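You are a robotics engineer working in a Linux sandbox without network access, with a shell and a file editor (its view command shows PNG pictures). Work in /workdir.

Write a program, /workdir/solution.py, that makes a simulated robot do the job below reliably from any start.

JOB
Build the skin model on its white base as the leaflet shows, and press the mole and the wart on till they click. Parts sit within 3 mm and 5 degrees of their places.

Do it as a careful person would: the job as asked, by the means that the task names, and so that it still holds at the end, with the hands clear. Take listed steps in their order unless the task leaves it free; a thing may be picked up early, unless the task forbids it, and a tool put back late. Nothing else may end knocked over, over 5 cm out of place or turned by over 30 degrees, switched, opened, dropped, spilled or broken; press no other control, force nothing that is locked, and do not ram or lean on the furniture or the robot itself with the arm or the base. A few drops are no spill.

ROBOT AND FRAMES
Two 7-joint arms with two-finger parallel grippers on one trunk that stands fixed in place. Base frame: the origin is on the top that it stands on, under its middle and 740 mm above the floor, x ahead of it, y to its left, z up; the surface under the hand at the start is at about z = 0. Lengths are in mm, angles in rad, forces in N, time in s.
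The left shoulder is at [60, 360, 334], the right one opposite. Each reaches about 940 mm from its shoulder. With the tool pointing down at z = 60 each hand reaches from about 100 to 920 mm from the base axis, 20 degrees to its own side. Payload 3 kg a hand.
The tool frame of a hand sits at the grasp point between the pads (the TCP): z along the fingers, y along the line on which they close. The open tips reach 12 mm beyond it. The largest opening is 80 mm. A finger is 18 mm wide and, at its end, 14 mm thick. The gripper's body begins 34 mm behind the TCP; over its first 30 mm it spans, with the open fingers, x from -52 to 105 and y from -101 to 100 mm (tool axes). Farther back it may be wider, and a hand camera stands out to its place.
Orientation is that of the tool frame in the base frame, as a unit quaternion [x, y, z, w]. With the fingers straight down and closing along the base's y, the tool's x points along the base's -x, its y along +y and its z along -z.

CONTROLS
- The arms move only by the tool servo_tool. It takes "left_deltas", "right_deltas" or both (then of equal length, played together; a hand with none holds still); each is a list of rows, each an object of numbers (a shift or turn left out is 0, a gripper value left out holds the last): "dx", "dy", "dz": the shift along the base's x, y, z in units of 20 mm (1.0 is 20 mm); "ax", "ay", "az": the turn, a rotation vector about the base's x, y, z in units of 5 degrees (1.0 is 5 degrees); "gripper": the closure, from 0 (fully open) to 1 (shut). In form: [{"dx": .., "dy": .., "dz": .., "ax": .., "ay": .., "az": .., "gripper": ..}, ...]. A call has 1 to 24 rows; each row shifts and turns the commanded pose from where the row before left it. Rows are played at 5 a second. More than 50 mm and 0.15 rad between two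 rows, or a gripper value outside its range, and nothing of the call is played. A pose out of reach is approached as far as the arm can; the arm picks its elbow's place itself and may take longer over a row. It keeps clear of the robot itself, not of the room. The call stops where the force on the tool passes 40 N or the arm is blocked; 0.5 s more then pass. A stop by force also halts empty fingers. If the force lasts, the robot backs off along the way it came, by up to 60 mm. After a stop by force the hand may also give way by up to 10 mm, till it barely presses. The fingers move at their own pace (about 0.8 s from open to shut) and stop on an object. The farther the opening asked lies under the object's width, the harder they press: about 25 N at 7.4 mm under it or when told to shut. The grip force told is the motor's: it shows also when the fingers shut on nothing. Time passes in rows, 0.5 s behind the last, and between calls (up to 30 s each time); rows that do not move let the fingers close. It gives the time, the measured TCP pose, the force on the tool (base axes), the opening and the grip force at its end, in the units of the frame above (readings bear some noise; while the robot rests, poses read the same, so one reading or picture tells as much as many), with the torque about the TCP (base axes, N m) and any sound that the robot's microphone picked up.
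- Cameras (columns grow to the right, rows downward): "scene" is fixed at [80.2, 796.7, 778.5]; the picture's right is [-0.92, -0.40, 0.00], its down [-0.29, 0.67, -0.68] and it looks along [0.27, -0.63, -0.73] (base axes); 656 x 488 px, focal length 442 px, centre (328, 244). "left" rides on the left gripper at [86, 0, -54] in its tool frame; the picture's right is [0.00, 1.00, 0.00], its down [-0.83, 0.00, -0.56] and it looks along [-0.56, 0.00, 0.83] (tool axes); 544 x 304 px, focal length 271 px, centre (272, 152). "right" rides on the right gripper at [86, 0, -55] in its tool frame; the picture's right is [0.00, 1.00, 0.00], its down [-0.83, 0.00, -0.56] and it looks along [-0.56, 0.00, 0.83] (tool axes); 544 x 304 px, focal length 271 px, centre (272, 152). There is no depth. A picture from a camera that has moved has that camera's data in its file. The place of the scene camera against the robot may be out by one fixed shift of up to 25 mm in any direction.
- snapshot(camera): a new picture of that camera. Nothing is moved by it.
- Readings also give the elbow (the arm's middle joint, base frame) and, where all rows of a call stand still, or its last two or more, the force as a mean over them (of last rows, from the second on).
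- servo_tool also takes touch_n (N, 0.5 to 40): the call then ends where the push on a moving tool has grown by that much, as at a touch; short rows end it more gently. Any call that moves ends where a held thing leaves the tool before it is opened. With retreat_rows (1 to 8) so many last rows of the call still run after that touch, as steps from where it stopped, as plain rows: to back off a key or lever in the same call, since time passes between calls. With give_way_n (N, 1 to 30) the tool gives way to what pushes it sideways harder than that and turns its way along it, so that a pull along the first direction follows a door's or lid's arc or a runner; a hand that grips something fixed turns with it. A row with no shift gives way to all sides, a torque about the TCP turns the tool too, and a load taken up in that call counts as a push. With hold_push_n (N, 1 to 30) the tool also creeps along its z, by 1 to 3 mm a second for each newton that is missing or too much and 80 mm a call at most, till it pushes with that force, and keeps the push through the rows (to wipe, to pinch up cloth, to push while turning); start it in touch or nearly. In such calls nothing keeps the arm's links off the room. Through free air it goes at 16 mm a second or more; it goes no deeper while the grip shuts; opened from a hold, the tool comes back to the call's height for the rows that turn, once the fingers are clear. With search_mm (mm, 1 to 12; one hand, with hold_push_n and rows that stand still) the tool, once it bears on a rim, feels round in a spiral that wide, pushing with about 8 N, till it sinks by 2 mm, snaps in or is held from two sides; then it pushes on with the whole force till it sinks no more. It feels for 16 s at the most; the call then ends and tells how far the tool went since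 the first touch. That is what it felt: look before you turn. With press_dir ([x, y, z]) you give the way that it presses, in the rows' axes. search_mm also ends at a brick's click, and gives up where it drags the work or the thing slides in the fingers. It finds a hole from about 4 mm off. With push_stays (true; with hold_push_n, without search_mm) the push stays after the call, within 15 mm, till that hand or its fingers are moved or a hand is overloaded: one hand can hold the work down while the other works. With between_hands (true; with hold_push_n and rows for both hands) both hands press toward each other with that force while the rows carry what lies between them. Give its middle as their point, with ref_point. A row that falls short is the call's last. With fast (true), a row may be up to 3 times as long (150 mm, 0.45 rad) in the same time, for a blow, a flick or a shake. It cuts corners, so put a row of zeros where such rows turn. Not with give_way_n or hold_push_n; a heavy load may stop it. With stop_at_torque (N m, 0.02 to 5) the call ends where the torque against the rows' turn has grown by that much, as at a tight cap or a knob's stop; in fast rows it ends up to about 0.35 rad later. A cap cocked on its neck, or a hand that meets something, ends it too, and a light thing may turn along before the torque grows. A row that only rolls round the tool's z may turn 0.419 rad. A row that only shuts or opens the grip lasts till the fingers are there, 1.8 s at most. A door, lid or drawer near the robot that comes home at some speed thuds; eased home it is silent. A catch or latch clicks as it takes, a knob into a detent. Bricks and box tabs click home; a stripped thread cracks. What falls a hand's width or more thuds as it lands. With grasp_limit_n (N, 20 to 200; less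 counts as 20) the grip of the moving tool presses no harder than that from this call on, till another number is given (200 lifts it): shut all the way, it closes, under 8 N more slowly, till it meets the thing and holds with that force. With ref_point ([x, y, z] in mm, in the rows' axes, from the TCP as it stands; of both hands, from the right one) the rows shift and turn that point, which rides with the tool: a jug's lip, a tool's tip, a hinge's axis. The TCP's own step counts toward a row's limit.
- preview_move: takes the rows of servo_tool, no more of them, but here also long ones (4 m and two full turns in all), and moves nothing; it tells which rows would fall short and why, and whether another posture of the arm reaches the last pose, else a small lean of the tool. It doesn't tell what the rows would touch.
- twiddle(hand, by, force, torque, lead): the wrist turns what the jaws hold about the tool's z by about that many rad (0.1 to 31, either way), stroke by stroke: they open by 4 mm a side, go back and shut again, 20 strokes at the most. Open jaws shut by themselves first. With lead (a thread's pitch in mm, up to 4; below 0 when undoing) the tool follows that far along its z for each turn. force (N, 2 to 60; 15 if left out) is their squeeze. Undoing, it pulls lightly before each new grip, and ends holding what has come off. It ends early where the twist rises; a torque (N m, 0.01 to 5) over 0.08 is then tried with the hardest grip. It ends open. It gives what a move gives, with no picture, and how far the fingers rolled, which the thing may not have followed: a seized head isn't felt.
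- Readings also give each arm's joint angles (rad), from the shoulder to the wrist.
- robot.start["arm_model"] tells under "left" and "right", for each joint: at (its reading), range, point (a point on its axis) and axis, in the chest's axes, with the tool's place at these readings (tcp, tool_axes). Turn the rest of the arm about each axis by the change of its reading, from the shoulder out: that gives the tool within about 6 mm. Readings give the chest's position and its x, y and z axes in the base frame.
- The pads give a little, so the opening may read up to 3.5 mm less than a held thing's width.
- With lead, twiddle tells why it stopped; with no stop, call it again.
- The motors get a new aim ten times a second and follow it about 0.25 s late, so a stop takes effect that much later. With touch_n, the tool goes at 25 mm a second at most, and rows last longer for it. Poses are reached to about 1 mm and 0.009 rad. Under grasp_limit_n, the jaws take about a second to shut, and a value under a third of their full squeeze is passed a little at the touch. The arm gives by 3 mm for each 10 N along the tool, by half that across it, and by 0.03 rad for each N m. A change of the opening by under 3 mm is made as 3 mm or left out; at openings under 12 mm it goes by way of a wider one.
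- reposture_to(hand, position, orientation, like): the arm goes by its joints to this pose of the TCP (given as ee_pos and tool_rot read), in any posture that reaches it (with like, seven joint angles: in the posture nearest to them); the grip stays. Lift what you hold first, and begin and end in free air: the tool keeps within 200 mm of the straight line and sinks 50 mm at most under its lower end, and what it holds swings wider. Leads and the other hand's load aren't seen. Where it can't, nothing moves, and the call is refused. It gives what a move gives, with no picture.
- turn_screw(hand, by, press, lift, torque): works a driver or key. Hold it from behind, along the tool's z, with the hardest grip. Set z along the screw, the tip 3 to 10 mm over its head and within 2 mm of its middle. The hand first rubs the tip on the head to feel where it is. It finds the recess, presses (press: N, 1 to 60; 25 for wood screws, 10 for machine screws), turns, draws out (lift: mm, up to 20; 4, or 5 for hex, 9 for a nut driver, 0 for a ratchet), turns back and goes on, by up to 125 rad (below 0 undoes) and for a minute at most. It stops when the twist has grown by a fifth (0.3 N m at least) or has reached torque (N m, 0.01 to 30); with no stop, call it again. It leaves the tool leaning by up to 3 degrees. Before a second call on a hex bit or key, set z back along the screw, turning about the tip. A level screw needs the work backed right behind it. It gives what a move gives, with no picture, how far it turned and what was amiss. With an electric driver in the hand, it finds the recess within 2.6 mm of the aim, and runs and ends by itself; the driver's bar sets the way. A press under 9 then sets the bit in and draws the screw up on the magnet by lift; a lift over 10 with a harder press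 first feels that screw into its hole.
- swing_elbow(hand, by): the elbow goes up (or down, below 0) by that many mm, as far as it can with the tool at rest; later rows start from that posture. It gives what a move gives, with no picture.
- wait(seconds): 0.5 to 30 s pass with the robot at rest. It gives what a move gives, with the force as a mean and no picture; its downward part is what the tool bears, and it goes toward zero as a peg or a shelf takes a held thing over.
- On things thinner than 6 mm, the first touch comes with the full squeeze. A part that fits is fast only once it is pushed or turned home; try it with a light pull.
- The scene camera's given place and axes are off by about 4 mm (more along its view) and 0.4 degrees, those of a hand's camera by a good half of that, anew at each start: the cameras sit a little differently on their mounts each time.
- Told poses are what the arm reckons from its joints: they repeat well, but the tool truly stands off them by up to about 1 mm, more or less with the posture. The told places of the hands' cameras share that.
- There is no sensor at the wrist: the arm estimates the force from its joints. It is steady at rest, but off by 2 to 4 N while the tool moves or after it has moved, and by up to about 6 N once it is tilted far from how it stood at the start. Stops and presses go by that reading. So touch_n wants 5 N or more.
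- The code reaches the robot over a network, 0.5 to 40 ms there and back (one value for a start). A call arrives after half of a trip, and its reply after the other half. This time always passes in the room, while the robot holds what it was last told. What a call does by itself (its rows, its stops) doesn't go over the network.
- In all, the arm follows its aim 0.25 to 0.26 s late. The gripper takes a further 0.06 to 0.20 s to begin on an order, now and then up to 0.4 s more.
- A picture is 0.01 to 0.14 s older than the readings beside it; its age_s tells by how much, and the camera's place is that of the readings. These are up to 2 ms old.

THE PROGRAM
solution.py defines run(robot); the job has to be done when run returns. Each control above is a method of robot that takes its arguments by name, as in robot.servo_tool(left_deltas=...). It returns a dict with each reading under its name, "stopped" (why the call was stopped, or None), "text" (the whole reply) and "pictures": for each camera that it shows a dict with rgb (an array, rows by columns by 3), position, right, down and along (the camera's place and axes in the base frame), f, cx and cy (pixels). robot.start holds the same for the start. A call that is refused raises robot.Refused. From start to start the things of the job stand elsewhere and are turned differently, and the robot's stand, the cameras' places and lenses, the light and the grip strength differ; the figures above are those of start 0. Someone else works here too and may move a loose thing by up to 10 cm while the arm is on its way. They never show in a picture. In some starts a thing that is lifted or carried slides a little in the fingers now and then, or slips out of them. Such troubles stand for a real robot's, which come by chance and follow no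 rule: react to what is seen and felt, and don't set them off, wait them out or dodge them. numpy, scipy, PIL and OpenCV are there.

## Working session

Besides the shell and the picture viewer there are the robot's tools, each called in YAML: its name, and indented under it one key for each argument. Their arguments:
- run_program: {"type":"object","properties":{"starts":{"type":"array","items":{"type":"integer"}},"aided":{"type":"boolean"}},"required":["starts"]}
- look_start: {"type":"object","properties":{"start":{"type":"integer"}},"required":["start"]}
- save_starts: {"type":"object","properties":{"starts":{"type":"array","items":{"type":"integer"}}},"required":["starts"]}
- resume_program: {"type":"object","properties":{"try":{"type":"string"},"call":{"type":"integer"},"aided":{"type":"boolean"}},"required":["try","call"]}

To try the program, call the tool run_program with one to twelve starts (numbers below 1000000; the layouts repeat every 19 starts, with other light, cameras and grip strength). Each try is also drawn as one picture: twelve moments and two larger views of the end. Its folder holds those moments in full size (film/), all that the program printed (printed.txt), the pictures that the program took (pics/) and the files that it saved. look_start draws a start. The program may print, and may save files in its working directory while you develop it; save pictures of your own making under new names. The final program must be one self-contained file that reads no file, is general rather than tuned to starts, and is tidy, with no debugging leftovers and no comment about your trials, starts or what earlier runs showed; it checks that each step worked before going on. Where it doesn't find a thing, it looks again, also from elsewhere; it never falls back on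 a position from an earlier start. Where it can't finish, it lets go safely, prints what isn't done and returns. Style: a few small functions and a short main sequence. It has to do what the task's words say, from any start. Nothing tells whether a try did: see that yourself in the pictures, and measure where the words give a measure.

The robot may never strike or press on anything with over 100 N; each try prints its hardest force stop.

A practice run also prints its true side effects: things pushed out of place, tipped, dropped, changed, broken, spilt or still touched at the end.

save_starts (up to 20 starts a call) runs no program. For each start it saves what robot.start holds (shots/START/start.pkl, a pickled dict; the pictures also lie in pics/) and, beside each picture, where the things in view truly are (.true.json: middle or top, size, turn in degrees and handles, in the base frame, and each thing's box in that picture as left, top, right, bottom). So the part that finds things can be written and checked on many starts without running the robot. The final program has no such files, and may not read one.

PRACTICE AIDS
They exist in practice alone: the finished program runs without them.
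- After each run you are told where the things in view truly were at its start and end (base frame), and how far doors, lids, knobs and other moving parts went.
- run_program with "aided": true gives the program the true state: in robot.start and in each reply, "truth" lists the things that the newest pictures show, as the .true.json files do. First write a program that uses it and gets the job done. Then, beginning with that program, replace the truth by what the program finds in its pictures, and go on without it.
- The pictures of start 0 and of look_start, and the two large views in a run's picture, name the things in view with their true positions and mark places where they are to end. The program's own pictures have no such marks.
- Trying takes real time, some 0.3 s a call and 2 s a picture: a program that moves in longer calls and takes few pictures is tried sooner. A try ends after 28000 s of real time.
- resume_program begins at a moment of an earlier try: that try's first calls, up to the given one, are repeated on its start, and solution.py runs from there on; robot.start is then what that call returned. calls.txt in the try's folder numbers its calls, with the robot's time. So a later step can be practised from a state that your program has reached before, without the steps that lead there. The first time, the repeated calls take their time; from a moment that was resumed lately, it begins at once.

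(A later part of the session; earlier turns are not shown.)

View /tmp/m.png

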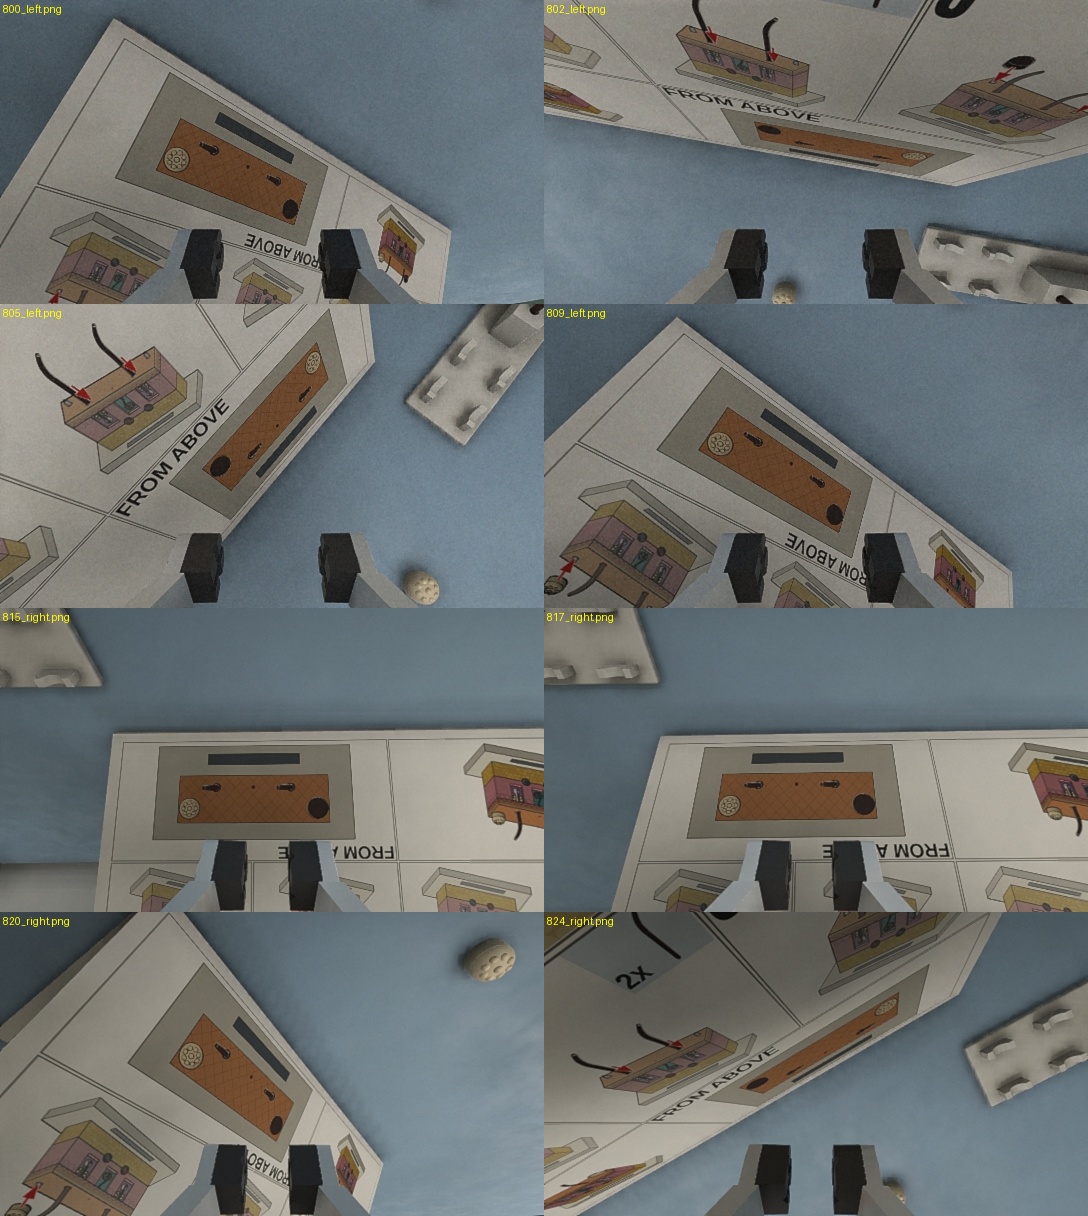

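```bash
cd /workdir && cat src/g_find.py src/e_see.py
```

```text
# ---------------------------------------------------------------- finding things

def viewpoints(arm, point, distance, thing=None):
    """Postures from which the camera has the point in sight, with their costs and headings."""
    headings, tilts, extra = grid(np.arange(0, 360, 30) + arm.cell.random.uniform(0, 30), (-15, 0, 20, 45), (0, 70, 140)).T
    tools = np.array([aimed(point, heading, tilt) @ frame(-arm.lens[:3, 3] - (distance + more) * arm.lens[:3, 2])
                      for heading, tilt, more in zip(headings, tilts, extra)])
    postures, costs = arm.reach([tools], arm.outline(), need=12)
    costs += extra / 35 + np.abs(tilts - (-15 if thing and (thing.upset or thing.foot) else 10)) / 30  # a lean shows best from low down
    return postures, costs + 6 * hidden(point, (tools @ arm.lens)[:, :3, 3], arm.cell.boxes(but=thing)), headings


def look_round(arms, point, distance, count, thing=None):
    """Views of the point from several sides, by the arm that gets there best."""
    options = {arm: viewpoints(arm, point, distance, thing) for arm in arms}
    arm = min(arms, key=lambda arm: np.minimum(np.sort(options[arm][1])[:6], 20).sum())
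    (postures, costs, headings), views = options[arm], []
    for _ in range(count + 4):
        best = costs.argmin()
        if len(views) == count or costs[best] == np.inf:
            break
        nearness, costs[best] = np.cos(np.radians(headings - headings[best])), np.inf
        costs += np.where(nearness > 0, 4, 1) * nearness ** 2
        with suppress(Trouble):
            arm.travel(postures[best])
            views.append(arm.look())
    return views


def spun(thing, pose):
    """The pose at each of the turns on the spot that look different."""
    centre = pose[:3, 3] if abs(pose[2, 2]) > 0.9 else middle(thing, pose)
    alike_all_round = thing.axis is not None and abs(pose[2, :3] @ thing.axis) > 0.9
    return [pose] if alike_all_round else [frame(centre, yaw * Z) @ frame(-centre) @ pose for yaw in range(0, 360, 30)]


def patches(view, thing):
    """The area and a middle pixel of each patch of the thing's colour. Unless it is upset, only of those with the table round them."""
    mask = cv2.morphologyEx(np.uint8(view.mask(thing.colours) > 0.5), cv2.MORPH_OPEN, np.ones((3, 3)))
    count, labels, stats, centres = cv2.connectedComponentsWithStats(mask)
    around = (cv2.dilate(np.uint16(labels), np.ones((15, 15))) * (1 - mask)).ravel()
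    free = (np.bincount(around, view.mask('table').ravel() - 0.25, count) > 0) | (thing.name == 'tub') | thing.upset
    return [(stats[i, 4], centres[i]) for i in range(1, count) if free[i] and stats[i, 4] > 25]


def agreed_point(views, view, pixel, thing):
    """The point on a pixel's ray at which the other views show the thing's colour most."""
    points = view.at_height(pixel, np.arange(3, 130, 2))
    votes = sum(other.profiles(cv2.GaussianBlur(other.mask(thing.colours), (0, 0), 3), points, 0 * points, [0]).ravel() * other.shows(points, thing)
                for other in views if other is not view)
    return np.average(points, 0, (votes + 1e-3) ** 8 * np.ones(len(points)))


def resting_points(cell, view, pixel, thing, height):
    """The points on a pixel's ray that lie at this height above the table, or, if the thing is upset, above a flat top."""
    yield view.at_height(pixel, height)
    for at, half in cell.boxes(but=thing) if thing.upset else []:
        point = view.at_height(pixel, at[2, 3] + half[2] + height)
        if at[2, 2] > 0.999 and (np.abs(apply(inv(at), point[None])[0]) < half + 5)[:2].all():
            yield point


def on_patches(cell, views, view, thing):
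    """Poses that put the thing on a patch of its colour and of about its size: flat on something, or, if it is upset, askew as well."""
    for area, pixel in patches(view, thing):
        askew = [frame(agreed_point(views, view, pixel, thing), (2, 2, 0))] if thing.upset else []
        for stance in thing.stances if thing.upset else thing.stances[:1]:
            inner = middle(thing, stance)
            for at in [frame(point) for point in resting_points(cell, view, pixel, thing, inner[2])] + askew:
                pose, (x, y, _) = at @ frame(-inner) @ stance, at[:3, 3]
                full = cv2.contourArea(cv2.convexHull(np.float32(view.pixels(apply(pose, thing.shape[::5, 0])))))
                if 0.2 * full < area < 2 * full and -50 < x < 800 and abs(y) < 900 and view.shows(at[None, :3, 3], thing)[0]:
                    yield from spun(thing, pose)


def has_room(cell, thing, pose):
    """Whether the thing's core is clear of other things and of the arms' stands."""
    core = placed(pose[None], dots(0.4 * thing.hull.mean(0) + 0.6 * thing.hull))
    return cell.room(core, {thing: None}) > 0 and all(gaps_between(core, arm.stand) > -20 for arm in cell.arms)


def guesses(cell, views, thing):
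    """Poses to start from: in its seats, or else stuck above its goal or lying free."""
    if thing.name == 'leaflet':
        return [frame((x, y, 0), -90 * Z) for x, y in grid((560, 630, 700), range(-400, 401, 100))]
    rest = cell.things['rest'].pose
    seats = [] if rest is None else [pose for seat in thing.seats for pose in spun(thing, rest @ seat)]
    if seats and not thing.upset:
        return seats
    stuck = [] if thing.goal is None else [raised(thing.goal, height) for height in (0, 7, 14, 21)]
    return seats + stuck + [pose for view in views for pose in on_patches(cell, views, view, thing) if has_room(cell, thing, pose)]


def is_flat(thing, pose):
    """Whether the pose has the tilt of one of the thing's stances."""
    heights = np.sort(apply(np.array([pose, *thing.stances]), thing.shape[:, 0])[..., 2])
    return thing.name == 'leaflet' or bool(np.ptp(heights[1:] - heights[0], axis=1).min() < 0.3)


def leeway(thing, pose):
    if is_flat(thing, pose) and (thing.upset or apply(pose, thing.hull)[:, 2].min() < 3):
        return FLAT
    return ASKEW if thing.upset else SEATED


def distinct(thing, poses):
    """The poses without those that are much like an earlier one."""
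    kept = {True: [], False: []}
    for pose in poses:
        group = kept[is_flat(thing, pose)]
        if not any(norm(pose[:3, 3] - old[:3, 3]) < 6 and np.abs(pose - old)[:3, :3].max() < 0.2 for old in group):
            group.append(pose)
    return kept[True] + kept[False]


def merit(views, thing, pose):
    details = np.mean([sharpness(view, thing, pose) + marked(view, thing, pose) / 100 for view in views])
    adrift = abs(views[0].arm.cell.room(dots(apply(pose, thing.shape[:, 0]))[None], {thing: None})[0])  # sunk in the table, or in mid-air
    return details + likeness(views, thing, pose)[0] + 0.1 * is_flat(thing, pose) - 0.05 * min(adrift, 4) * thing.upset


def best_pose(cell, views, thing, starts, enough):
    """Of the poses that the starts lead to, that in which the views show the thing best; None if none is good enough."""
    twins = [middle(twin, twin.pose) for twin in cell.parts if twin is not thing and twin.colours == thing.colours and twin.pose is not None]
    found = []
    for start in distinct(thing, starts):
        near = [view for view in views if view.shows(apply(start, thing.shape[::7, 0]), thing).mean() > 0.05]
        if near:
            pose = fit(near, thing, start, (50, 25, 12, 6, 3) if thing.name == 'leaflet' else (10, 5, 3), True, leeway(thing, start))
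            if all(norm(middle(thing, pose) - twin) > 15 for twin in twins):
                share, seen = likeness(near, thing, pose)
                found.append((share * seen / (seen + 0.3), pose))
    found.sort(key=lambda entry: -entry[0])
    good = [pose for score, pose in found if score > max(enough, found[0][0] - (0.4 if thing.upset else 0.2))]
    rivals = [refine(views, thing, pose, leeway(thing, pose)) for pose in distinct(thing, good)]
    return max(rivals, key=lambda pose: merit(views, thing, pose), default=None)


def find(cell, views, thing, enough=0.5):
    return best_pose(cell, views, thing, guesses(cell, views, thing), enough)


def calibrate(views, base):
    """Finds how the camera sits on the hand, and where that hand has the base."""
    pose = fit(views, base, base.pose, (12, 8, 5), True, mount=(3, 3, 3, 0.5, 0.5, 0.5))
    return fit(views, base, pose, (4, 3, 2, 2), freedom=(40, 40, 0.5, 0.1, 0.1, 30), mount=(3, 3, 3, 0.5, 0.5, 0.5))


# ---------------------------------------------------------------- seeing

# log(red / green), log(blue / green) and log brightness, each less the table's
COLOURS = [('table', 0, 0, -0.1), ('white', 0.17, -0.15, 0.1), ('beige', 0.23, -0.28, 0.1), ('black', 0.13, -0.1, -1.1),
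           ('brown', 0.32, -0.16, -0.9), ('brown', 0.52, -0.36, -1.2), ('yellow', 0.36, -0.95, -0.1), ('yellow', 0.3, -0.62, 0.05),
           ('orange', 0.52, -0.52, -0.2), ('pink', 0.56, -0.06, 0), ('pink', 0.68, -0.1, -0.7), ('purple', 0.42, 0.26, -0.35),
           ('teal', -0.5, -0.09, -0.4), ('red', 1.15, -0.16, -0.6), ('blue', -0.07, 0.4, -0.5)]
# how far a pose may be off: along x, y and z, and about them
FLAT, SEATED, ASKEW = (40, 40, 0, 0, 0, 30), (10, 10, 0.5, 1, 1, 10), (20, 20, 10, 8, 8, 20)
SLIDING, SWAYING = (0.1, 0.3, 0.5, 0, 0.3, 0), (0.1, 0.3, 0.7, 1, 1.2, 0)


def sort_colours(image):
    """For each pixel, the index of its colour in COLOURS. The coolest of the widespread colours is the table's."""
    red, green, blue = np.log(cv2.GaussianBlur(image, (0, 0), 0.7) + 3).transpose(2, 0, 1)
    tints = np.dstack([red - green, blue - green, (red + green + blue) / 3])
    table = np.median(tints[np.abs(red - blue - np.percentile(red - blue, 12)) < 0.02], 0)
    for _ in range(2):
        table = np.median(tints[norm((tints - table)[..., :2], axis=2) < 0.08], 0)
    known = np.float32([colour[1:] for colour in COLOURS]) * (1, 1, 0.2)
    return np.uint8(((known ** 2).sum(1) - 2 * ((tints - table) * (1, 1, 0.2)) @ known.T).argmin(2))


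def hidden(eye, points, boxes):
    """Which points lie behind one of the boxes, seen from the eye. The boxes are taken low, so that what is flush in a pocket shows."""
    poses = inv([at for at, _ in boxes])
    halves = np.array([half - (0.6, 0.6, min(4, max(2.8, half[2] / 5.5))) for _, half in boxes])[:, None]
    start = apply(poses, eye[None])
    ends = (np.array([-halves, halves]) - start) / (apply(poses, points) - start + 1e-9)
    return (np.maximum(ends.min(0).max(2), 0) < np.minimum(ends.max(0).min(2), 1)).any(0)


class View:
    """A picture from a hand's camera."""

    def __init__(self, arm, picture):
        self.arm, self.told = arm, camera_pose(picture)
        self.focal, self.centre = picture['f'], np.array([picture['cx'], picture['cy']]) - 0.5
        self.image = cv2.GaussianBlur(np.float32(picture['rgb']), (0, 0), 0.7)
        self.colours, self.masks = sort_colours(self.image), {}
        half, tools = arm.reading('finger_gap') / 2, (arm.pose, arm.pose @ frame(turn=180 * Z))
        self.fingers = [solid((-12, half + inner, top), (12, half + outer, tip), tool)
                        for inner, outer, top, tip in ((-0.6, 17, -14, 14), (5, 34, -50, -2)) for tool in tools]

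    @property
    def pose(self):
        return self.told @ self.arm.mount

    def mask(self, colours):
        """How much each pixel has one of these colours. The last few masks are kept."""
        if colours not in self.masks:
            wanted = np.float32([name in colours.split() for name, *_ in COLOURS])
            self.masks = dict(list(self.masks.items())[-2:] + [(colours, cv2.GaussianBlur(wanted[self.colours], (0, 0), 0.7))])
        return self.masks[colours]

    def pixels(self, points):
        local = apply(inv(self.pose), points)
        return self.centre + self.focal * local[..., :2] / np.maximum(local[..., 2:], 1)

    def at_height(self, pixel, height):
        ray = self.pose[:3, :3] @ np.r_[pixel - self.centre, self.focal]
        return self.pose[:3, 3] + np.multiply.outer(height - self.pose[2, 3], ray) / min(ray[2], -1)

    def shows(self, points, thing=None):
        """Which points are in the picture, with no finger and no other thing before them."""
        shown = (np.abs(self.pixels(points) - self.centre) < self.centre - 3).all(1)
        shown[shown] = ~hidden(self.pose[:3, 3], points[shown], self.fingers + self.arm.cell.boxes(but=thing))
        return shown

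    def outline(self, thing, pose, edges, rim_only=False):
        """The edge samples that should show: their points, and steps of one pixel that lead outward across them."""
        points, along, *faces = moved(pose, edges).swapaxes(0, 1)
        sight = unit(self.pose[:3, 3] - points)
        least, most = np.sort((faces * sight).sum(2), 0)
        smooth, across = ~along.any(1), np.cross(along, sight)
        sharp = (norm(across, axis=1) > 0.3) & ((least * most < 0) | (least > 0.15) & (not rim_only))
        across = np.where(smooth[:, None], faces[0], unit(across) * np.copysign(1, (across * sum(faces)).sum(1, keepdims=True)))
        keep = sharp | smooth & (np.abs(least) < 0.1) & (np.abs(edges[:, 2]).max(1) < 1)
        keep[keep] = self.shows(points[keep], thing)
        points, across = points[keep], across[keep]
        return points, across / norm(self.pixels(points + across) - self.pixels(points), axis=1, keepdims=True)

    def profiles(self, image, points, steps, offsets):
        """The image's values along the steps, at these offsets from the points."""
        pixels = np.float32(self.pixels(points[:, None] + steps[:, None] * np.array(offsets)[:, None]))
        values = cv2.remap(image, pixels, None, cv2.INTER_LINEAR, borderMode=cv2.BORDER_REPLICATE) if len(points) else pixels[..., 0]
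        return np.atleast_3d(values)

    def measure(self, points, steps, reach, colours=None):
        """By how many steps each edge lies off, and how clear it is. With colours, the edge is where those end."""
        offsets = np.arange(-reach - 1, reach + 1.1, 0.5)
        values = self.profiles(self.mask(colours) if colours else self.image, points, steps, offsets)
        drop, offsets = values[:, :-4] - values[:, 4:], offsets[2:-2]
        strength = np.maximum(drop[..., 0], 0) * 2 if colours else norm(drop, axis=2) / 25
        best = (strength * np.exp(-(offsets / reach) ** 2)).argmax(1)
        peak = strength ** 4 * (np.abs(offsets - offsets[best, None]) < 1.6) + 1e-12
        return peak @ offsets / peak.sum(1), np.minimum(strength[np.arange(len(best)), best], 1)


def camera_pose(picture):
    turn = Rotation.from_matrix(np.transpose([picture['right'], picture['down'], picture['along']]))
    return frame(picture['position'], turn.as_rotvec(degrees=True))


def middle(thing, pose):
    return apply(pose, thing.shape[:, 0]).mean(0)


def rates(axes, points, steps):
    """By how many steps the points move as the axes shift by a mm or turn by a degree."""
    arms, steps = apply(inv(axes), points), steps @ axes[:3, :3] / (steps ** 2).sum(1, keepdims=True)
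    return np.c_[steps, np.radians(np.cross(arms, steps))]


def fit(views, thing, pose, reaches, by_colour=False, freedom=FLAT, axes=None, mount=(0,) * 6, wobble=0):
    """Moves a pose, along and about the axes, till the thing's edges lie on the pictures'.

    With mount, the camera's seat moves too. With wobble, each picture may be turned and blurred a little on its own.
    """
    axes, scale, total = frame(middle(thing, pose)) if axes is None else axes, np.r_[freedom, mount], np.zeros(12)
    edges = thing.shape if by_colour or thing.marks is None else np.vstack([thing.shape, thing.marks])
    for reach in reaches:
        rows = []
        for view in views:
            points, steps = view.outline(thing, pose, edges, by_colour)
            offsets, clear = view.measure(points, steps, reach, by_colour and thing.colours)
            rows.append(np.c_[rates(axes, points, steps), -rates(view.pose, points, steps), offsets, clear ** 2 * 100 / (len(points) + 50)])
        by_view = [wobble * block_diag(*[np.c_[row[:, 9:12], np.ones(len(row))] for row in rows])] if wobble else []
        rows = np.vstack(rows)
        slopes, offsets = np.hstack([rows[:, :12] * scale, *by_view]), rows[:, 12]
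        step, so_far = np.zeros(slopes.shape[1]), np.pad(total, (0, slopes.shape[1] - 12))
        for tolerance in np.array([1, 0.5, 0.25, 0.15]) * reach:
            weighted = slopes.T * rows[:, 13] / (1 + ((offsets - slopes @ step) / tolerance) ** 2)
            step = np.linalg.solve(weighted @ slopes + np.eye(len(step)), weighted @ offsets - so_far)
        total += step[:12]
        shift, turn, camera_shift, camera_turn = (step[:12] * scale).reshape(4, 3)
        pose = axes @ frame(shift, turn) @ inv(axes) @ pose
        views[0].arm.mount = views[0].arm.mount @ frame(camera_shift, camera_turn)
    return pose


def filling(view, thing, pose, colours):
    """How much each point of the thing's near side has one of these colours, and the share of that side that is in sight."""
    points, along, normals, _ = moved(pose, thing.shape).swapaxes(0, 1)
    points = points[~along.any(1) & ((unit(view.pose[:3, 3] - points) * normals).sum(1) > 0.4)]
    shown = view.shows(points, thing)
    return view.profiles(view.mask(colours), points[shown], 0 * points[shown], [0]).ravel(), shown.sum() / max(1, len(shown))


def likeness(views, thing, pose):
    """The share of the thing's outline at which its colour ends, less where little has that colour within; and how much of it the views show."""
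    rims = []
    for view in views:
        points, steps = view.outline(thing, pose, thing.shape, True)
        own, table = (view.profiles(view.mask(colours), points, steps, (-2.5, -1, 1.5, 3))[..., 0] for colours in (thing.colours, 'table'))
        rims.append((own[:, :2].max(1) - own[:, 2:].min(1) > 0.4) | (table[:, 2:].max(1) - table[:, :2].min(1) > 0.6))
    fills, seen = zip(*(filling(view, thing, pose, thing.colours) for view in views))
    rims, fills = np.concatenate(rims), np.concatenate(fills)
    return (rims.mean() * min(1, fills.mean() / 0.6), sum(seen)) if len(rims) and len(fills) else (0, 0)


def sharpness(view, thing, pose):
    """The share of the thing's outline that lies on an edge in the picture."""
    offsets, clear = view.measure(*view.outline(thing, pose, thing.shape, True), 2)
    return np.minimum(2 * clear, np.abs(offsets) < 1.3).sum() / max(1, len(clear))


def marked(view, thing, pose):
    """How much speaks for the thing's marks and its relief being where this pose puts them."""
    evidence = 0 if thing.marks is None else (view.measure(*view.outline(thing, pose, thing.marks), 1.5)[1] - 0.6).sum()
    if thing.relief is not None:
        points = apply(pose, thing.relief)
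        points = points[view.shows(points, thing) & ~hidden(view.pose[:3, 3], points, [(pose @ thing.solids[0][0], thing.solids[0][1])])]
        against = 2 * view.mask(thing.colours + ' table') + view.mask('black')  # what lies in shadow counts neither way
        evidence += (1 - view.profiles(against, points, 0 * points, [0])).sum()
    return evidence


def refine(views, thing, pose, freedom, axes=None):
    return fit(views, thing, fit(views, thing, pose, (12, 6, 3), True, freedom, axes), (3, 2, 1.5), False, freedom, axes)


def shown_at(views, thing, pose, unseen=False):
    """Whether each view that has this pose in sight shows the thing there: by most of its outline, or by less of it with no table within."""
    verdicts = []
    for view in views:
        table, seen = filling(view, thing, pose, 'table')
        if seen > 0.2:
            share = max(sharpness(view, thing, pose), likeness([view], thing, pose)[0])
            verdicts.append(share > (0.4 if table.mean() < 0.15 else 0.7))
    return min(verdicts, default=unseen)
```

```bash
cd /workdir && cat src/a_geo.py src/b_parts.py src/c_arm.py
```

```text
"""Builds the skin model on its base: layers, vessels, blocks, hairs, mole and wart.

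Lengths are in mm and angles in degrees, joint angles in rad. Poses are 4 x 4 matrices.
A part's frame has x to the right as seen from the label, y to the back and z up.
"""
from collections import namedtuple
from contextlib import suppress
from dataclasses import dataclass
from itertools import product

import cv2
import numpy as np
from numpy.linalg import inv, norm
from scipy.linalg import block_diag
from scipy.sparse.csgraph import dijkstra
from scipy.spatial.transform import Rotation

X, Y, Z = np.eye(3)
UPRIGHT, DOWN = np.eye(4), np.diag([-1.0, 1, -1, 1])


class Trouble(Exception):
    """A step did not go as it should."""


class Lost(Trouble):
    """A part is nowhere to be seen."""


# ---------------------------------------------------------------- poses and shapes

def frame(at=(0, 0, 0), turn=(0, 0, 0)):
    pose = np.eye(4)
    pose[:3, :3] = cv2.Rodrigues(np.radians(np.array(turn, float)))[0]
    pose[:3, 3] = at
    return pose


def aimed(at, heading, tilt=0):
    """A tool pose that points down, leaning by tilt, with its camera on the side opposite the heading."""
    return frame(at, heading * Z) @ frame(turn=tilt * Y) @ DOWN


def touching(tool, point):
    """The tool pose, shifted so that the lowest edge of the shut fingers lies on the point."""
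    return frame(point - apply(tool, np.array([[-9 * np.clip(10 * tool[2, 0], -1, 1), 0, 12]]))[0]) @ tool


def raised(pose, by):
    return frame(by * Z) @ pose


def apply(pose, points):
    return points @ pose[..., :3, :3].swapaxes(-1, -2) + pose[..., None, :3, 3]


def change(start, end):
    """The shift and the rotation vector that lead from one pose to another."""
    turn = Rotation.from_matrix(end[:3, :3] @ start[:3, :3].T)
    return end[:3, 3] - start[:3, 3], turn.as_rotvec(degrees=True)


def unit(vectors):
    return vectors / np.maximum(norm(vectors, axis=-1, keepdims=True), 1e-9)


def grid(*axes):
    return np.array(list(product(*axes)), float)


def balls(radius, *axes):
    centres = grid(*axes)
    return np.c_[centres, np.full(len(centres), radius)]


def dots(points):
    return np.pad(points, ((0, 0), (0, 1)))


def solid(low, high, pose=UPRIGHT):
    """A box, as the pose of its middle and its half size."""
    low, high = np.array(low, float), np.array(high, float)
    return pose @ frame((low + high) / 2), (high - low) / 2


def line(*corners, faces=(Z, Z)):
    """Samples of an edge. Each holds a point, the edge's direction and the normals of the two faces that meet there."""
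    corners, rows = np.array(corners, float), []
    for start, end in zip(corners, corners[1:]):
        count = min(60, 1 + int(norm(end - start) / 1.5))
        rows += [(start + (end - start) * (i + 0.5) / count, unit(end - start), *faces) for i in range(count)]
    return np.array(rows)


def moved(pose, edges):
    return edges @ pose[:3, :3].T + np.outer([1, 0, 0, 0], pose[:3, 3])


def box(at, half):
    """Samples of a box's edges and faces. Those of a face have no direction."""
    rows = []
    for a, b, c in (X, Y, Z), (Y, Z, X), (Z, X, Y):
        rows += [line((i * b + j * c - a) * half, (i * b + j * c + a) * half, faces=(i * b, j * c)) for i, j in grid((-1, 1), (-1, 1))]
        steps = [np.linspace(-0.7, 0.7, 2 + int(half @ axis / 10)) for axis in (b, c)]
        rows.append([((i * a + j * b + k * c) * half, 0 * a, i * a, i * a) for i, j, k in grid((-1, 1), *steps)])
    return moved(at, np.vstack(rows))


def ring(at, radius, face=Z, wall=False):
    """The edge of a hole in a face, or with wall the edge of a round body."""
    spokes = np.array([frame(turn=angle * Z)[:3, 0] for angle in range(0, 360, 12)])
    return np.array([(at + radius * spoke, np.cross(Z, spoke), face, spoke if wall else face) for spoke in spokes])


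def tube(*spine):
    """Samples of a round body through rows of x, z and radius."""
    spine, rows = np.array(spine, float), []
    for start, end in zip(spine, spine[1:]):
        run, rise, widening = end - start
        count, lean = 1 + int(norm(end - start) / 2), frame(turn=np.degrees(np.arctan2(run, rise)) * Y)
        for x, z, radius in start + np.outer(np.arange(count) + 0.5, end - start) / count:
            points, _, _, spokes = ring(0, radius, wall=True).swapaxes(0, 1)
            normals = unit(spokes * np.hypot(run, rise) - widening * Z)
            rows.append(moved(frame((x, 0, z)) @ lean, np.stack([points, 0 * points, normals, normals], 1)))
    ends = [ring(0, spine[0, 2], -Z, True), ring(0, spine[-1, 2], Z, True)]
    return np.vstack([*rows, moved(frame((spine[0, 0], 0, spine[0, 1])), ends[0]), moved(frame((spine[-1, 0], 0, spine[-1, 1])) @ lean, ends[1])])


# ---------------------------------------------------------------- the things

Grip = namedtuple('Grip', 'pose width cost drop kind')  # drop: how far above its place the part is let go, as the fingers can't follow it
TILTS = (0, 12, -12, 24, -23, 35, -33, 45)
FACES = (0 * X, 90 * Y, -90 * Y, 90 * X, -90 * X, 180 * X)


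@dataclass(eq=False)
class Thing:
    name: str
    colours: str
    solids: list  # boxes that bound it
    shape: np.ndarray
    marks: np.ndarray = None  # inner edges, which tell its front from its back
    grips: list = ()
    place: np.ndarray = None  # its pose on the base
    travel: float = 20  # from how far above its place it goes straight down
    lift: float = 25
    stances: tuple = (0 * Z,)  # the ways it can rest on the table, the best first; given as turns, kept as poses
    turning: list = ()  # grips by which it can be turned from one stance to another
    seats: tuple = ()  # the places for it on the parts rest
    slides: tuple = (0,)  # how far along its y it may have slid from its place
    axis: np.ndarray = None  # it looks the same at any turn about this
    relief: np.ndarray = None  # points of another colour that stand out from its front
    foot: 'Thing' = None  # the lower end of a slender part, which shows how it sits in the fingers
    clicks: bool = False  # it has to be pressed on till it clicks
    pose: np.ndarray = None  # where it stands; None while it is held or missing
    near: np.ndarray = None  # the point where it was last known to be
    goal: np.ndarray = None  # the pose on the model to which it was last carried
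    upset: bool = False  # it has fallen, so it may lie anyhow

    def __post_init__(self):
        self.hull = np.vstack([apply(at, grid(*[np.linspace(-h, h, 2 + min(9, int(h // 9))) for h in half])) for at, half in self.solids])
        points = np.vstack([self.hull, self.shape[:, 0]])
        self.stances = [raised(frame(turn=turn), -apply(frame(turn=turn), points)[:, 2].min()) for turn in self.stances]


def grips(points, headings, width, cost=0, tilts=TILTS, drop=0):
    return [(aimed(at, heading, tilt), width, cost + abs(tilt) / 15 + rank / 4, drop)
            for rank, at in enumerate(points) for heading in headings for tilt in tilts]


def edge_grips(low, high, turns):
    """Grips that slant over the edges of a box: over both top edges that lie along y, after each of these turns.

    A long box is taken 20 mm off its middle, where the dermis has a wall between its pockets.
    """
    centre, holds = np.add(low, high) / 2, []
    for turn in (frame(centre, turn) for turn in turns):
        size = np.abs(np.subtract(high, low) @ turn[:3, :3])
        x, _, z = size / 2 - np.minimum(size - 18, np.maximum(8, size / 2 - 20))
        for side, flip, tilt in grid((1, -1), (0, 180), (0, 15, 27, 33, 38, 45, 52, 57, 63, 75, 90)):
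            at = side * x * min(1, tilt / 27 + size[0] // 100), 0, z * min(1, (90 - tilt) / 27)
            holds.append((turn @ aimed(at, 0, side * tilt) @ frame(turn=flip * Z), size[1], 2 + abs(tilt - 45) / 30, 0))
    return holds


def alike(holds, turns=((UPRIGHT, 0),)):
    """The grips, repeated by each of the part's symmetries. Grips of one kind hold it alike."""
    return [Grip(turn @ pose, width, cost + extra, drop, pose.tobytes()) for pose, width, cost, drop in holds for turn, extra in turns]


def hole(at, radius, height):
    return np.vstack([ring((*at, height), radius), ring((*at, 0), radius, -Z)])


def layer(name, colour, level, height, features, xs, zs):
    body = solid((-80, -25, 0), (80, 25, height))
    marks = np.vstack([hole((x, 10), 3.5, height) for x in (-68, 68)] + features)
    holds = [hold for x in xs for hold in grips([(x, 0, z) for z in zs], (0, 180), 50, (x / 20) ** 2)]
    return Thing(name, colour, [body], box(*body), marks, alike(holds), frame((0, 8, level)), 123 - level, stances=FACES,
                 turning=alike(edge_grips((-80, -25, 0), (80, 25, height), (0 * X, 180 * X, 90 * X, -90 * X))))


def vessel(name, colour, x):
    holds = grips([(0, 0, 7), (0, 0, 10)], [0], 50, tilts=[0], drop=7)
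    holds += grips([(0, y, 9) for y in (0, 10, -10, 19, -19)], [90], 14, 3, drop=8)
    turns = [(frame(turn=flip * Z) @ frame(turn=roll * Y), abs(roll) / 15) for flip in (0, 180) for roll in TILTS]
    edges = moved(frame(turn=90 * X), tube((0, -25, 7), (0, 25, 7)))
    return Thing(name, colour, [solid((-6, -25, -6), (6, 25, 6))], edges, None, alike(holds, turns), frame((x, 8, 48)), 19,
                 seats=[frame((-66, 0, 20)), frame((-21, 0, 20))], slides=(0, -8, 8, -16, 16, -24, 24), axis=Y)


def block(name, colour, x, relief, marks=None):
    holds = grips([(0, 0, 35), (0, 0, 38)], (90, -90), 28.6, drop=13) + grips([(0, 0, 24)], (90, -90), 28.6, 1, drop=13)
    holds += grips([(0, -1.5, 22)], (0, 180), 19.5, 2, drop=13)
    body, turns = solid((-14.3, -8.25, 0), (14.3, 8.25, 34)), (0 * X, 180 * X, 90 * Z, 180 * unit(X + Y), 90 * X, -90 * X)
    return Thing(name, colour, [body, solid((-8, -11.5, 3), (8, -8, 33))], box(*body), marks, alike(holds), frame((x, -3.85, 58)), 41,
                 stances=FACES, turning=alike(edge_grips((-14.3, -11.5, 0), (14.3, 8.25, 34), turns)), relief=np.insert(relief, 1, -10.2, 1))


def tip_grips(sides, tilts, zs):
    """Grips with the very tips on a hair that lies on one of its sides."""
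    holds = []
    for side, flip, tilt, z in grid(sides, (0, 180), tilts, zs):
        tool = aimed((0, 0, 10.4 + abs(tilt) / 7 - tilt ** 2 / 700), 90 * side, tilt)
        holds.append((frame(z * Z, 90 * side * X) @ tool @ frame(turn=flip * Z), 7, 4 + abs(tilt) / 20, 10))
    return holds


def hair(name, x):
    solids = [solid((-3.5, -3.2, 0), (4.5, 3.2, 70)), solid((-2, -3.2, 70), (10, 3.2, 84)), solid((4, -3, 84), (16.5, 3, 96))]
    edges = tube((0, 0, 0.9), (0, 4.5, 3.15), (0, 59, 3), (1.05, 69, 2.9), (2.95, 76, 2.8), (6, 83, 2.55), (9.7, 89, 2.3), (14.25, 94.8, 2.1))
    holds = grips([(4, 0, 77), (1, 0, 71), (0, 0, 66)], (0, 180), 7) + grips([(0, 0, 48)], range(0, 360, 20), 32, 1, (45, 55), drop=10)
    holds += tip_grips((1, -1), (0, 12, 24, 35), (38, 46, 54))
    turning = alike(tip_grips([1], (0, 25, -25, 45, -45), range(6, 67, 10)), [(frame(turn=roll * Z), 0) for roll in range(0, 360, 20)])
    stances = Rotation.from_euler('zx', grid((0, 180, 45, 90, 135), [90]), degrees=True).as_rotvec(degrees=True)
    return Thing(name, 'brown black', solids, edges, None, alike(holds), frame((x, -3.85, 65)), 48, lift=48,
                 stances=stances, turning=turning, seats=[frame((28, 0, 8)), frame((72, 0, 8))],
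                 foot=Thing('foot', 'brown black', solids, edges[edges[:, 0, 2] < 15]))


def cap(name, colour, x):
    dome = [(0, 9.5 + 6.8 * np.sin(angle), 10.8 * np.cos(angle)) for angle in np.linspace(0, 1.4, 7)]
    holds = grips([(0, 0, 14), (0, 0, 17), (0, 0, 20)], [0], 22) + grips([(4, 0, 18)], [0], 22, 1, [55])
    turns = [(frame(turn=yaw * Z), 0) for yaw in range(0, 360, 15)]
    shape = np.vstack([tube((0, 0, 10.8), *dome)[:-30], ring(0, 7, -Z) * [[1], [0], [1], [1]]])
    return Thing(name, colour, [solid((-9, -9, 0), (9, 9, 16))], shape, ring(0, 3.3, -Z), alike(holds, turns),
                 frame((x, 18, 107)), 17, stances=(0 * Y, 90 * Y, 180 * Y), axis=Z, clicks=True,
                 turning=alike(edge_grips((-11, -11, 0), (11, 11, 16), (0 * Y, 180 * Y)), turns))


def the_storeys():
    """The parts in the leaflet's order, storey by storey. Follicles and hairs go a little to the right, which keeps the hairs more upright."""
    grooves = [line((x, -25, 30), (x, 25, 30)) for x in (-27.5, -12.5, 12.5, 27.5)]
    pockets = [line((x - 14.9, -20.6, 44), (x - 14.9, -3.1, 44), (x + 14.9, -3.1, 44), (x + 14.9, -20.6, 44)) for x in (-40, 0, 40)]
    pores = [hole((-40, -12), 4.3, 14), hole((40, -12), 4.3, 14), ring((0, -12, 14), 2)]
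    follicle = np.vstack([grid((-6.5, 0, 6.5), (23, 26, 29)), grid((-2, 2), (6, 9, 12))]), ring(34 * Z, 4)
    gland = np.vstack([grid([0], (28, 30, 32)), grid((-4.5, 0, 4.5), (7, 9, 11, 13))])
    return [[layer('fat', 'yellow', 18, 30, grooves, (0, 8, -8, 20, -20, 36, -36, 60, -60), (26, 30))],
            [vessel('artery', 'red', -20), vessel('vein', 'blue', 20)],
            [layer('dermis', 'pink', 48, 44, pockets, (20, -20, 62, -62), (34, 42))],
            [block('left follicle', 'purple', -39.7, *follicle), block('gland', 'teal', 0, gland), block('right follicle', 'purple', 40.3, *follicle)],
            [layer('skin', 'orange beige', 92, 14, pores, (0, 20, -20, 40, -40, 60, -60), (14.5, 17.5, 20))],
            [hair('left hair', -39.4), hair('right hair', 40.6), cap('mole', 'brown black', -68), cap('wart', 'beige', 68)]]


def the_fixtures():
    posts = [solid((x - 3, 15, 18), (x + 3, 21, 115)) for x in (-68, 68)]
    rods = np.vstack([moved(frame((x, 18, 0)), tube((0, 20, 3), (0, 110, 3))[:-60]) for x in (-68, 68)])
    label = line((-50, -40.8, 18), (50, -40.8, 18), (50, -29.3, 18), (-50, -29.3, 18), (-50, -40.8, 18))
    tray, stand = solid((-85, -30, 0), (85, 30, 4)), solid((15, -12, 4), (85, 12, 32))
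    cradles = [solid((x - 10, y - 3, 4), (x + 10, y + 3, 17)) for x, y in grid((-66, -21), (-19, 19))]
    slope = frame((0, -96, 0), 63 * X)
    sheet = box(*solid((-210, 0, -2), (210, 297, 0), slope))
    return [Thing('leaflet', 'white', [solid((-215, -5, -8), (215, 300, 5), slope), solid((-215, -20, 0), (215, 100, 150))],
                  sheet[(sheet[:, 0, 2] < 130)]),
            Thing('tub', 'teal', [solid((-45, -45, 0), (45, 45, 142))], tube((0, 122, 34.5), (0, 140, 34.5)), axis=Z),
            Thing('base', 'white', [solid((-105, -50, 0), (105, 50, 18))] + posts,
                  box(*solid((-104.6, -49.6, 0.4), (104.6, 49.6, 17.6))), np.vstack([rods, label])),
            Thing('rest', 'white', [tray, stand] + cradles, box(*tray), box(*stand)),
            Thing('wall', None, [solid((x, -1500, z), (1000, 1500, 1500)) for x, z in ((780, 0), (680, 510), (590, 600))], sheet[:0], pose=UPRIGHT)]


# ---------------------------------------------------------------- the arms

PALM = np.vstack([balls(12, (-10, 0, 10), np.linspace(-91, 91, 13), [-46]), balls(25, [0], np.linspace(-80, 80, 7), [-75]),
                  balls(12, (-40, -28), (-8, 8), (-56, -72)), balls(7, [44], [0], [-90]), balls(7, [56], [0], [-86]),
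                  balls(7, [68], [0], [-79]), balls(20, [93], [0], [-68]), balls(50, [0], [0], (-135, -170, -205, -245))])
MAST = np.vstack([balls(50, [0], [0], (20, 55)), balls(17, (30, 47, 64), (-10, 10), [88]),
                  [(10 - 0.13 * z, 0, z, 32) for z in range(100, 900, 25)]])
STAND = np.vstack([balls(99, [0], [0], range(20, 150, 25)), balls(84, [0], [0], range(180, 340, 30)), balls(85, [-80], (-45, 45), [10])])


def hand_balls(gap):
    y = gap / 2 + 7
    return np.vstack([PALM, balls(7, (-3, 3), (-y, y), (5, -3, -11)), balls(11, [0], (-y - 5, y + 5), (-20, -30))])


def placed(poses, spheres):
    spheres = np.broadcast_to(spheres, (len(poses), *spheres.shape[-2:]))
    return np.concatenate([apply(poses, spheres[..., :3]), spheres[..., 3:]], 2)


def gaps_between(first, second):
    """The least gap between two sets of balls, for each of a batch of postures."""
    a, b = first[..., :3], second[..., :3]
    square = (a * a).sum(-1)[..., :, None] + (b * b).sum(-1)[..., None, :] - 2 * a @ b.swapaxes(-1, -2)
    return (np.sqrt(np.maximum(square, 0)) - first[..., :, None, 3] - second[..., None, :, 3]).min((-1, -2))


def gaps_to(thing, pose, spheres):
    """The least gap between a thing at this pose and a set of balls, for each of a batch."""
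    outside = np.array([np.maximum(np.abs(apply(inv(pose @ at), spheres[..., :3])) - half, 0) for at, half in thing.solids])
    return (np.sqrt(np.einsum('snki,snki->snk', outside, outside)) - spheres[..., 3]).min((0, 2))


class Chain:
    """The kinematics of one arm, for batches of postures."""

    def __init__(self, start, side):
        model, chest = start['arm_model'][side], np.array(start['chest position'])
        self.zero, (self.low, self.high) = np.array(model['at']), np.array(model['range']).T + [[0.06], [-0.06]]
        self.high[5] = 2.2  # beyond this the hand folds onto the forearm
        self.points, self.axes = model['point'] + chest, np.array(model['axis'])
        self.tool = frame(model['tcp'] + chest, Rotation.from_matrix(np.array(model['tool_axes']).T).as_rotvec(degrees=True))
        self.skews = np.cross(np.eye(3), self.axes[:, None] / norm(self.axes, axis=1)[:, None, None])
        self.stand, self.outward = STAND + [*self.points[0, :2], 0, 0], np.sign(self.points[0, 1])

    def forward(self, q):
        """The tool poses, and a point and the direction of each joint's axis."""
        pose = np.tile(np.eye(4), (len(q), 1, 1))
        points, axes = np.zeros((2, len(q), 7, 3))
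        for i, (skew, angle) in enumerate(zip(self.skews, (q - self.zero).T[..., None, None])):
            turn = pose[:, :3, :3]
            points[:, i], axes[:, i] = turn @ self.points[i] + pose[:, :3, 3], turn @ self.axes[i]
            pose[:, :3, :3] = turn @ (np.eye(3) + np.sin(angle) * skew + (1 - np.cos(angle)) * skew @ skew)
            pose[:, :3, 3] = points[:, i] - pose[:, :3, :3] @ self.points[i]
        return pose @ self.tool, points, axes

    def inverse(self, targets, q, rounds=25):
        """The postures near q that bring the tool to the targets, and whether they do."""
        for _ in range(rounds):
            tool, points, axes = self.forward(q)
            error = np.c_[(targets - tool)[:, :3, 3] / 300, np.cross(tool[:, :3, :3], targets[:, :3, :3], axis=1).sum(2) / 2]
            rates = np.concatenate([np.cross(axes, tool[:, None, :3, 3] - points) / 300, axes], 2)
            for _ in range(2):  # the second time without the joints that push against their ends
                step = (rates @ np.linalg.solve(rates.swapaxes(1, 2) @ rates + 1e-3 * np.eye(6), error[..., None]))[..., 0]
                rates[(q >= self.high) & (step > 0) | (q <= self.low) & (step < 0)] = 0
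            q = np.clip(q + step / np.maximum(1, np.abs(step).max(1, keepdims=True) / 0.4), self.low, self.high)
        return q, (norm(error, axis=1) < 0.003) & (np.einsum('nij,nij->n', tool[:, :3, :3], targets[:, :3, :3]) > 2.9)

    def seeds(self, targets, swings):
        """Rough postures for the targets, with the elbow swung sideways."""
        x, y = (targets[:, :2, 3] - self.points[0, :2]).T
        q = np.tile([0, 0.3, 0, 2.3, 0, 0.6, 0], (len(targets), 1))
        q[:, 0], q[:, 2] = np.arctan2(y, x) * self.axes[0, 2] - swings, swings
        tool, _, axes = self.forward(q)
        roll = np.arctan2((np.cross(tool[:, :3, 1], targets[:, :3, 1]) * axes[:, 6]).sum(1), (tool * targets)[:, :3, 1].sum(1))
        middle = (self.low[6] + self.high[6]) / 2
        q[:, 6] = (roll - middle + np.pi) % (2 * np.pi) - np.pi + middle
        return np.clip(q, self.low, self.high)

    def body(self, q, hand):
        """Balls round the shoulder, the upper arm with the forearm, and the wrist with the hand."""
        tool, points, axes = self.forward(q)

        def along(start, way, steps, radius):
            centres = start[:, None] + way[:, None] * np.array(steps)[:, None]
            return np.concatenate([centres, np.full((*centres.shape[:2], 1), radius)], 2)
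        shoulder, upper, elbow, wrist = points[:, 1:5].swapaxes(0, 1)
        inward = -self.outward * axes[:, 5]
        links = [along(shoulder, upper - shoulder, (0.4, 0.7, 1), 66), along(elbow, axes[:, 3], (-50, 0, 50), 66),
                 along(elbow, wrist - elbow, (0.2, 0.4, 0.6), 72), along(wrist + 80 * inward, elbow - wrist, (0.12, 0.24, 0.36), 50)]
        return (along(shoulder, axes[:, 1], (-74, -25, 25, 74), 55), np.concatenate(links, 1),
                np.concatenate([along(wrist, inward, (0, 38, 76), 55), placed(tool, hand)], 1))
```

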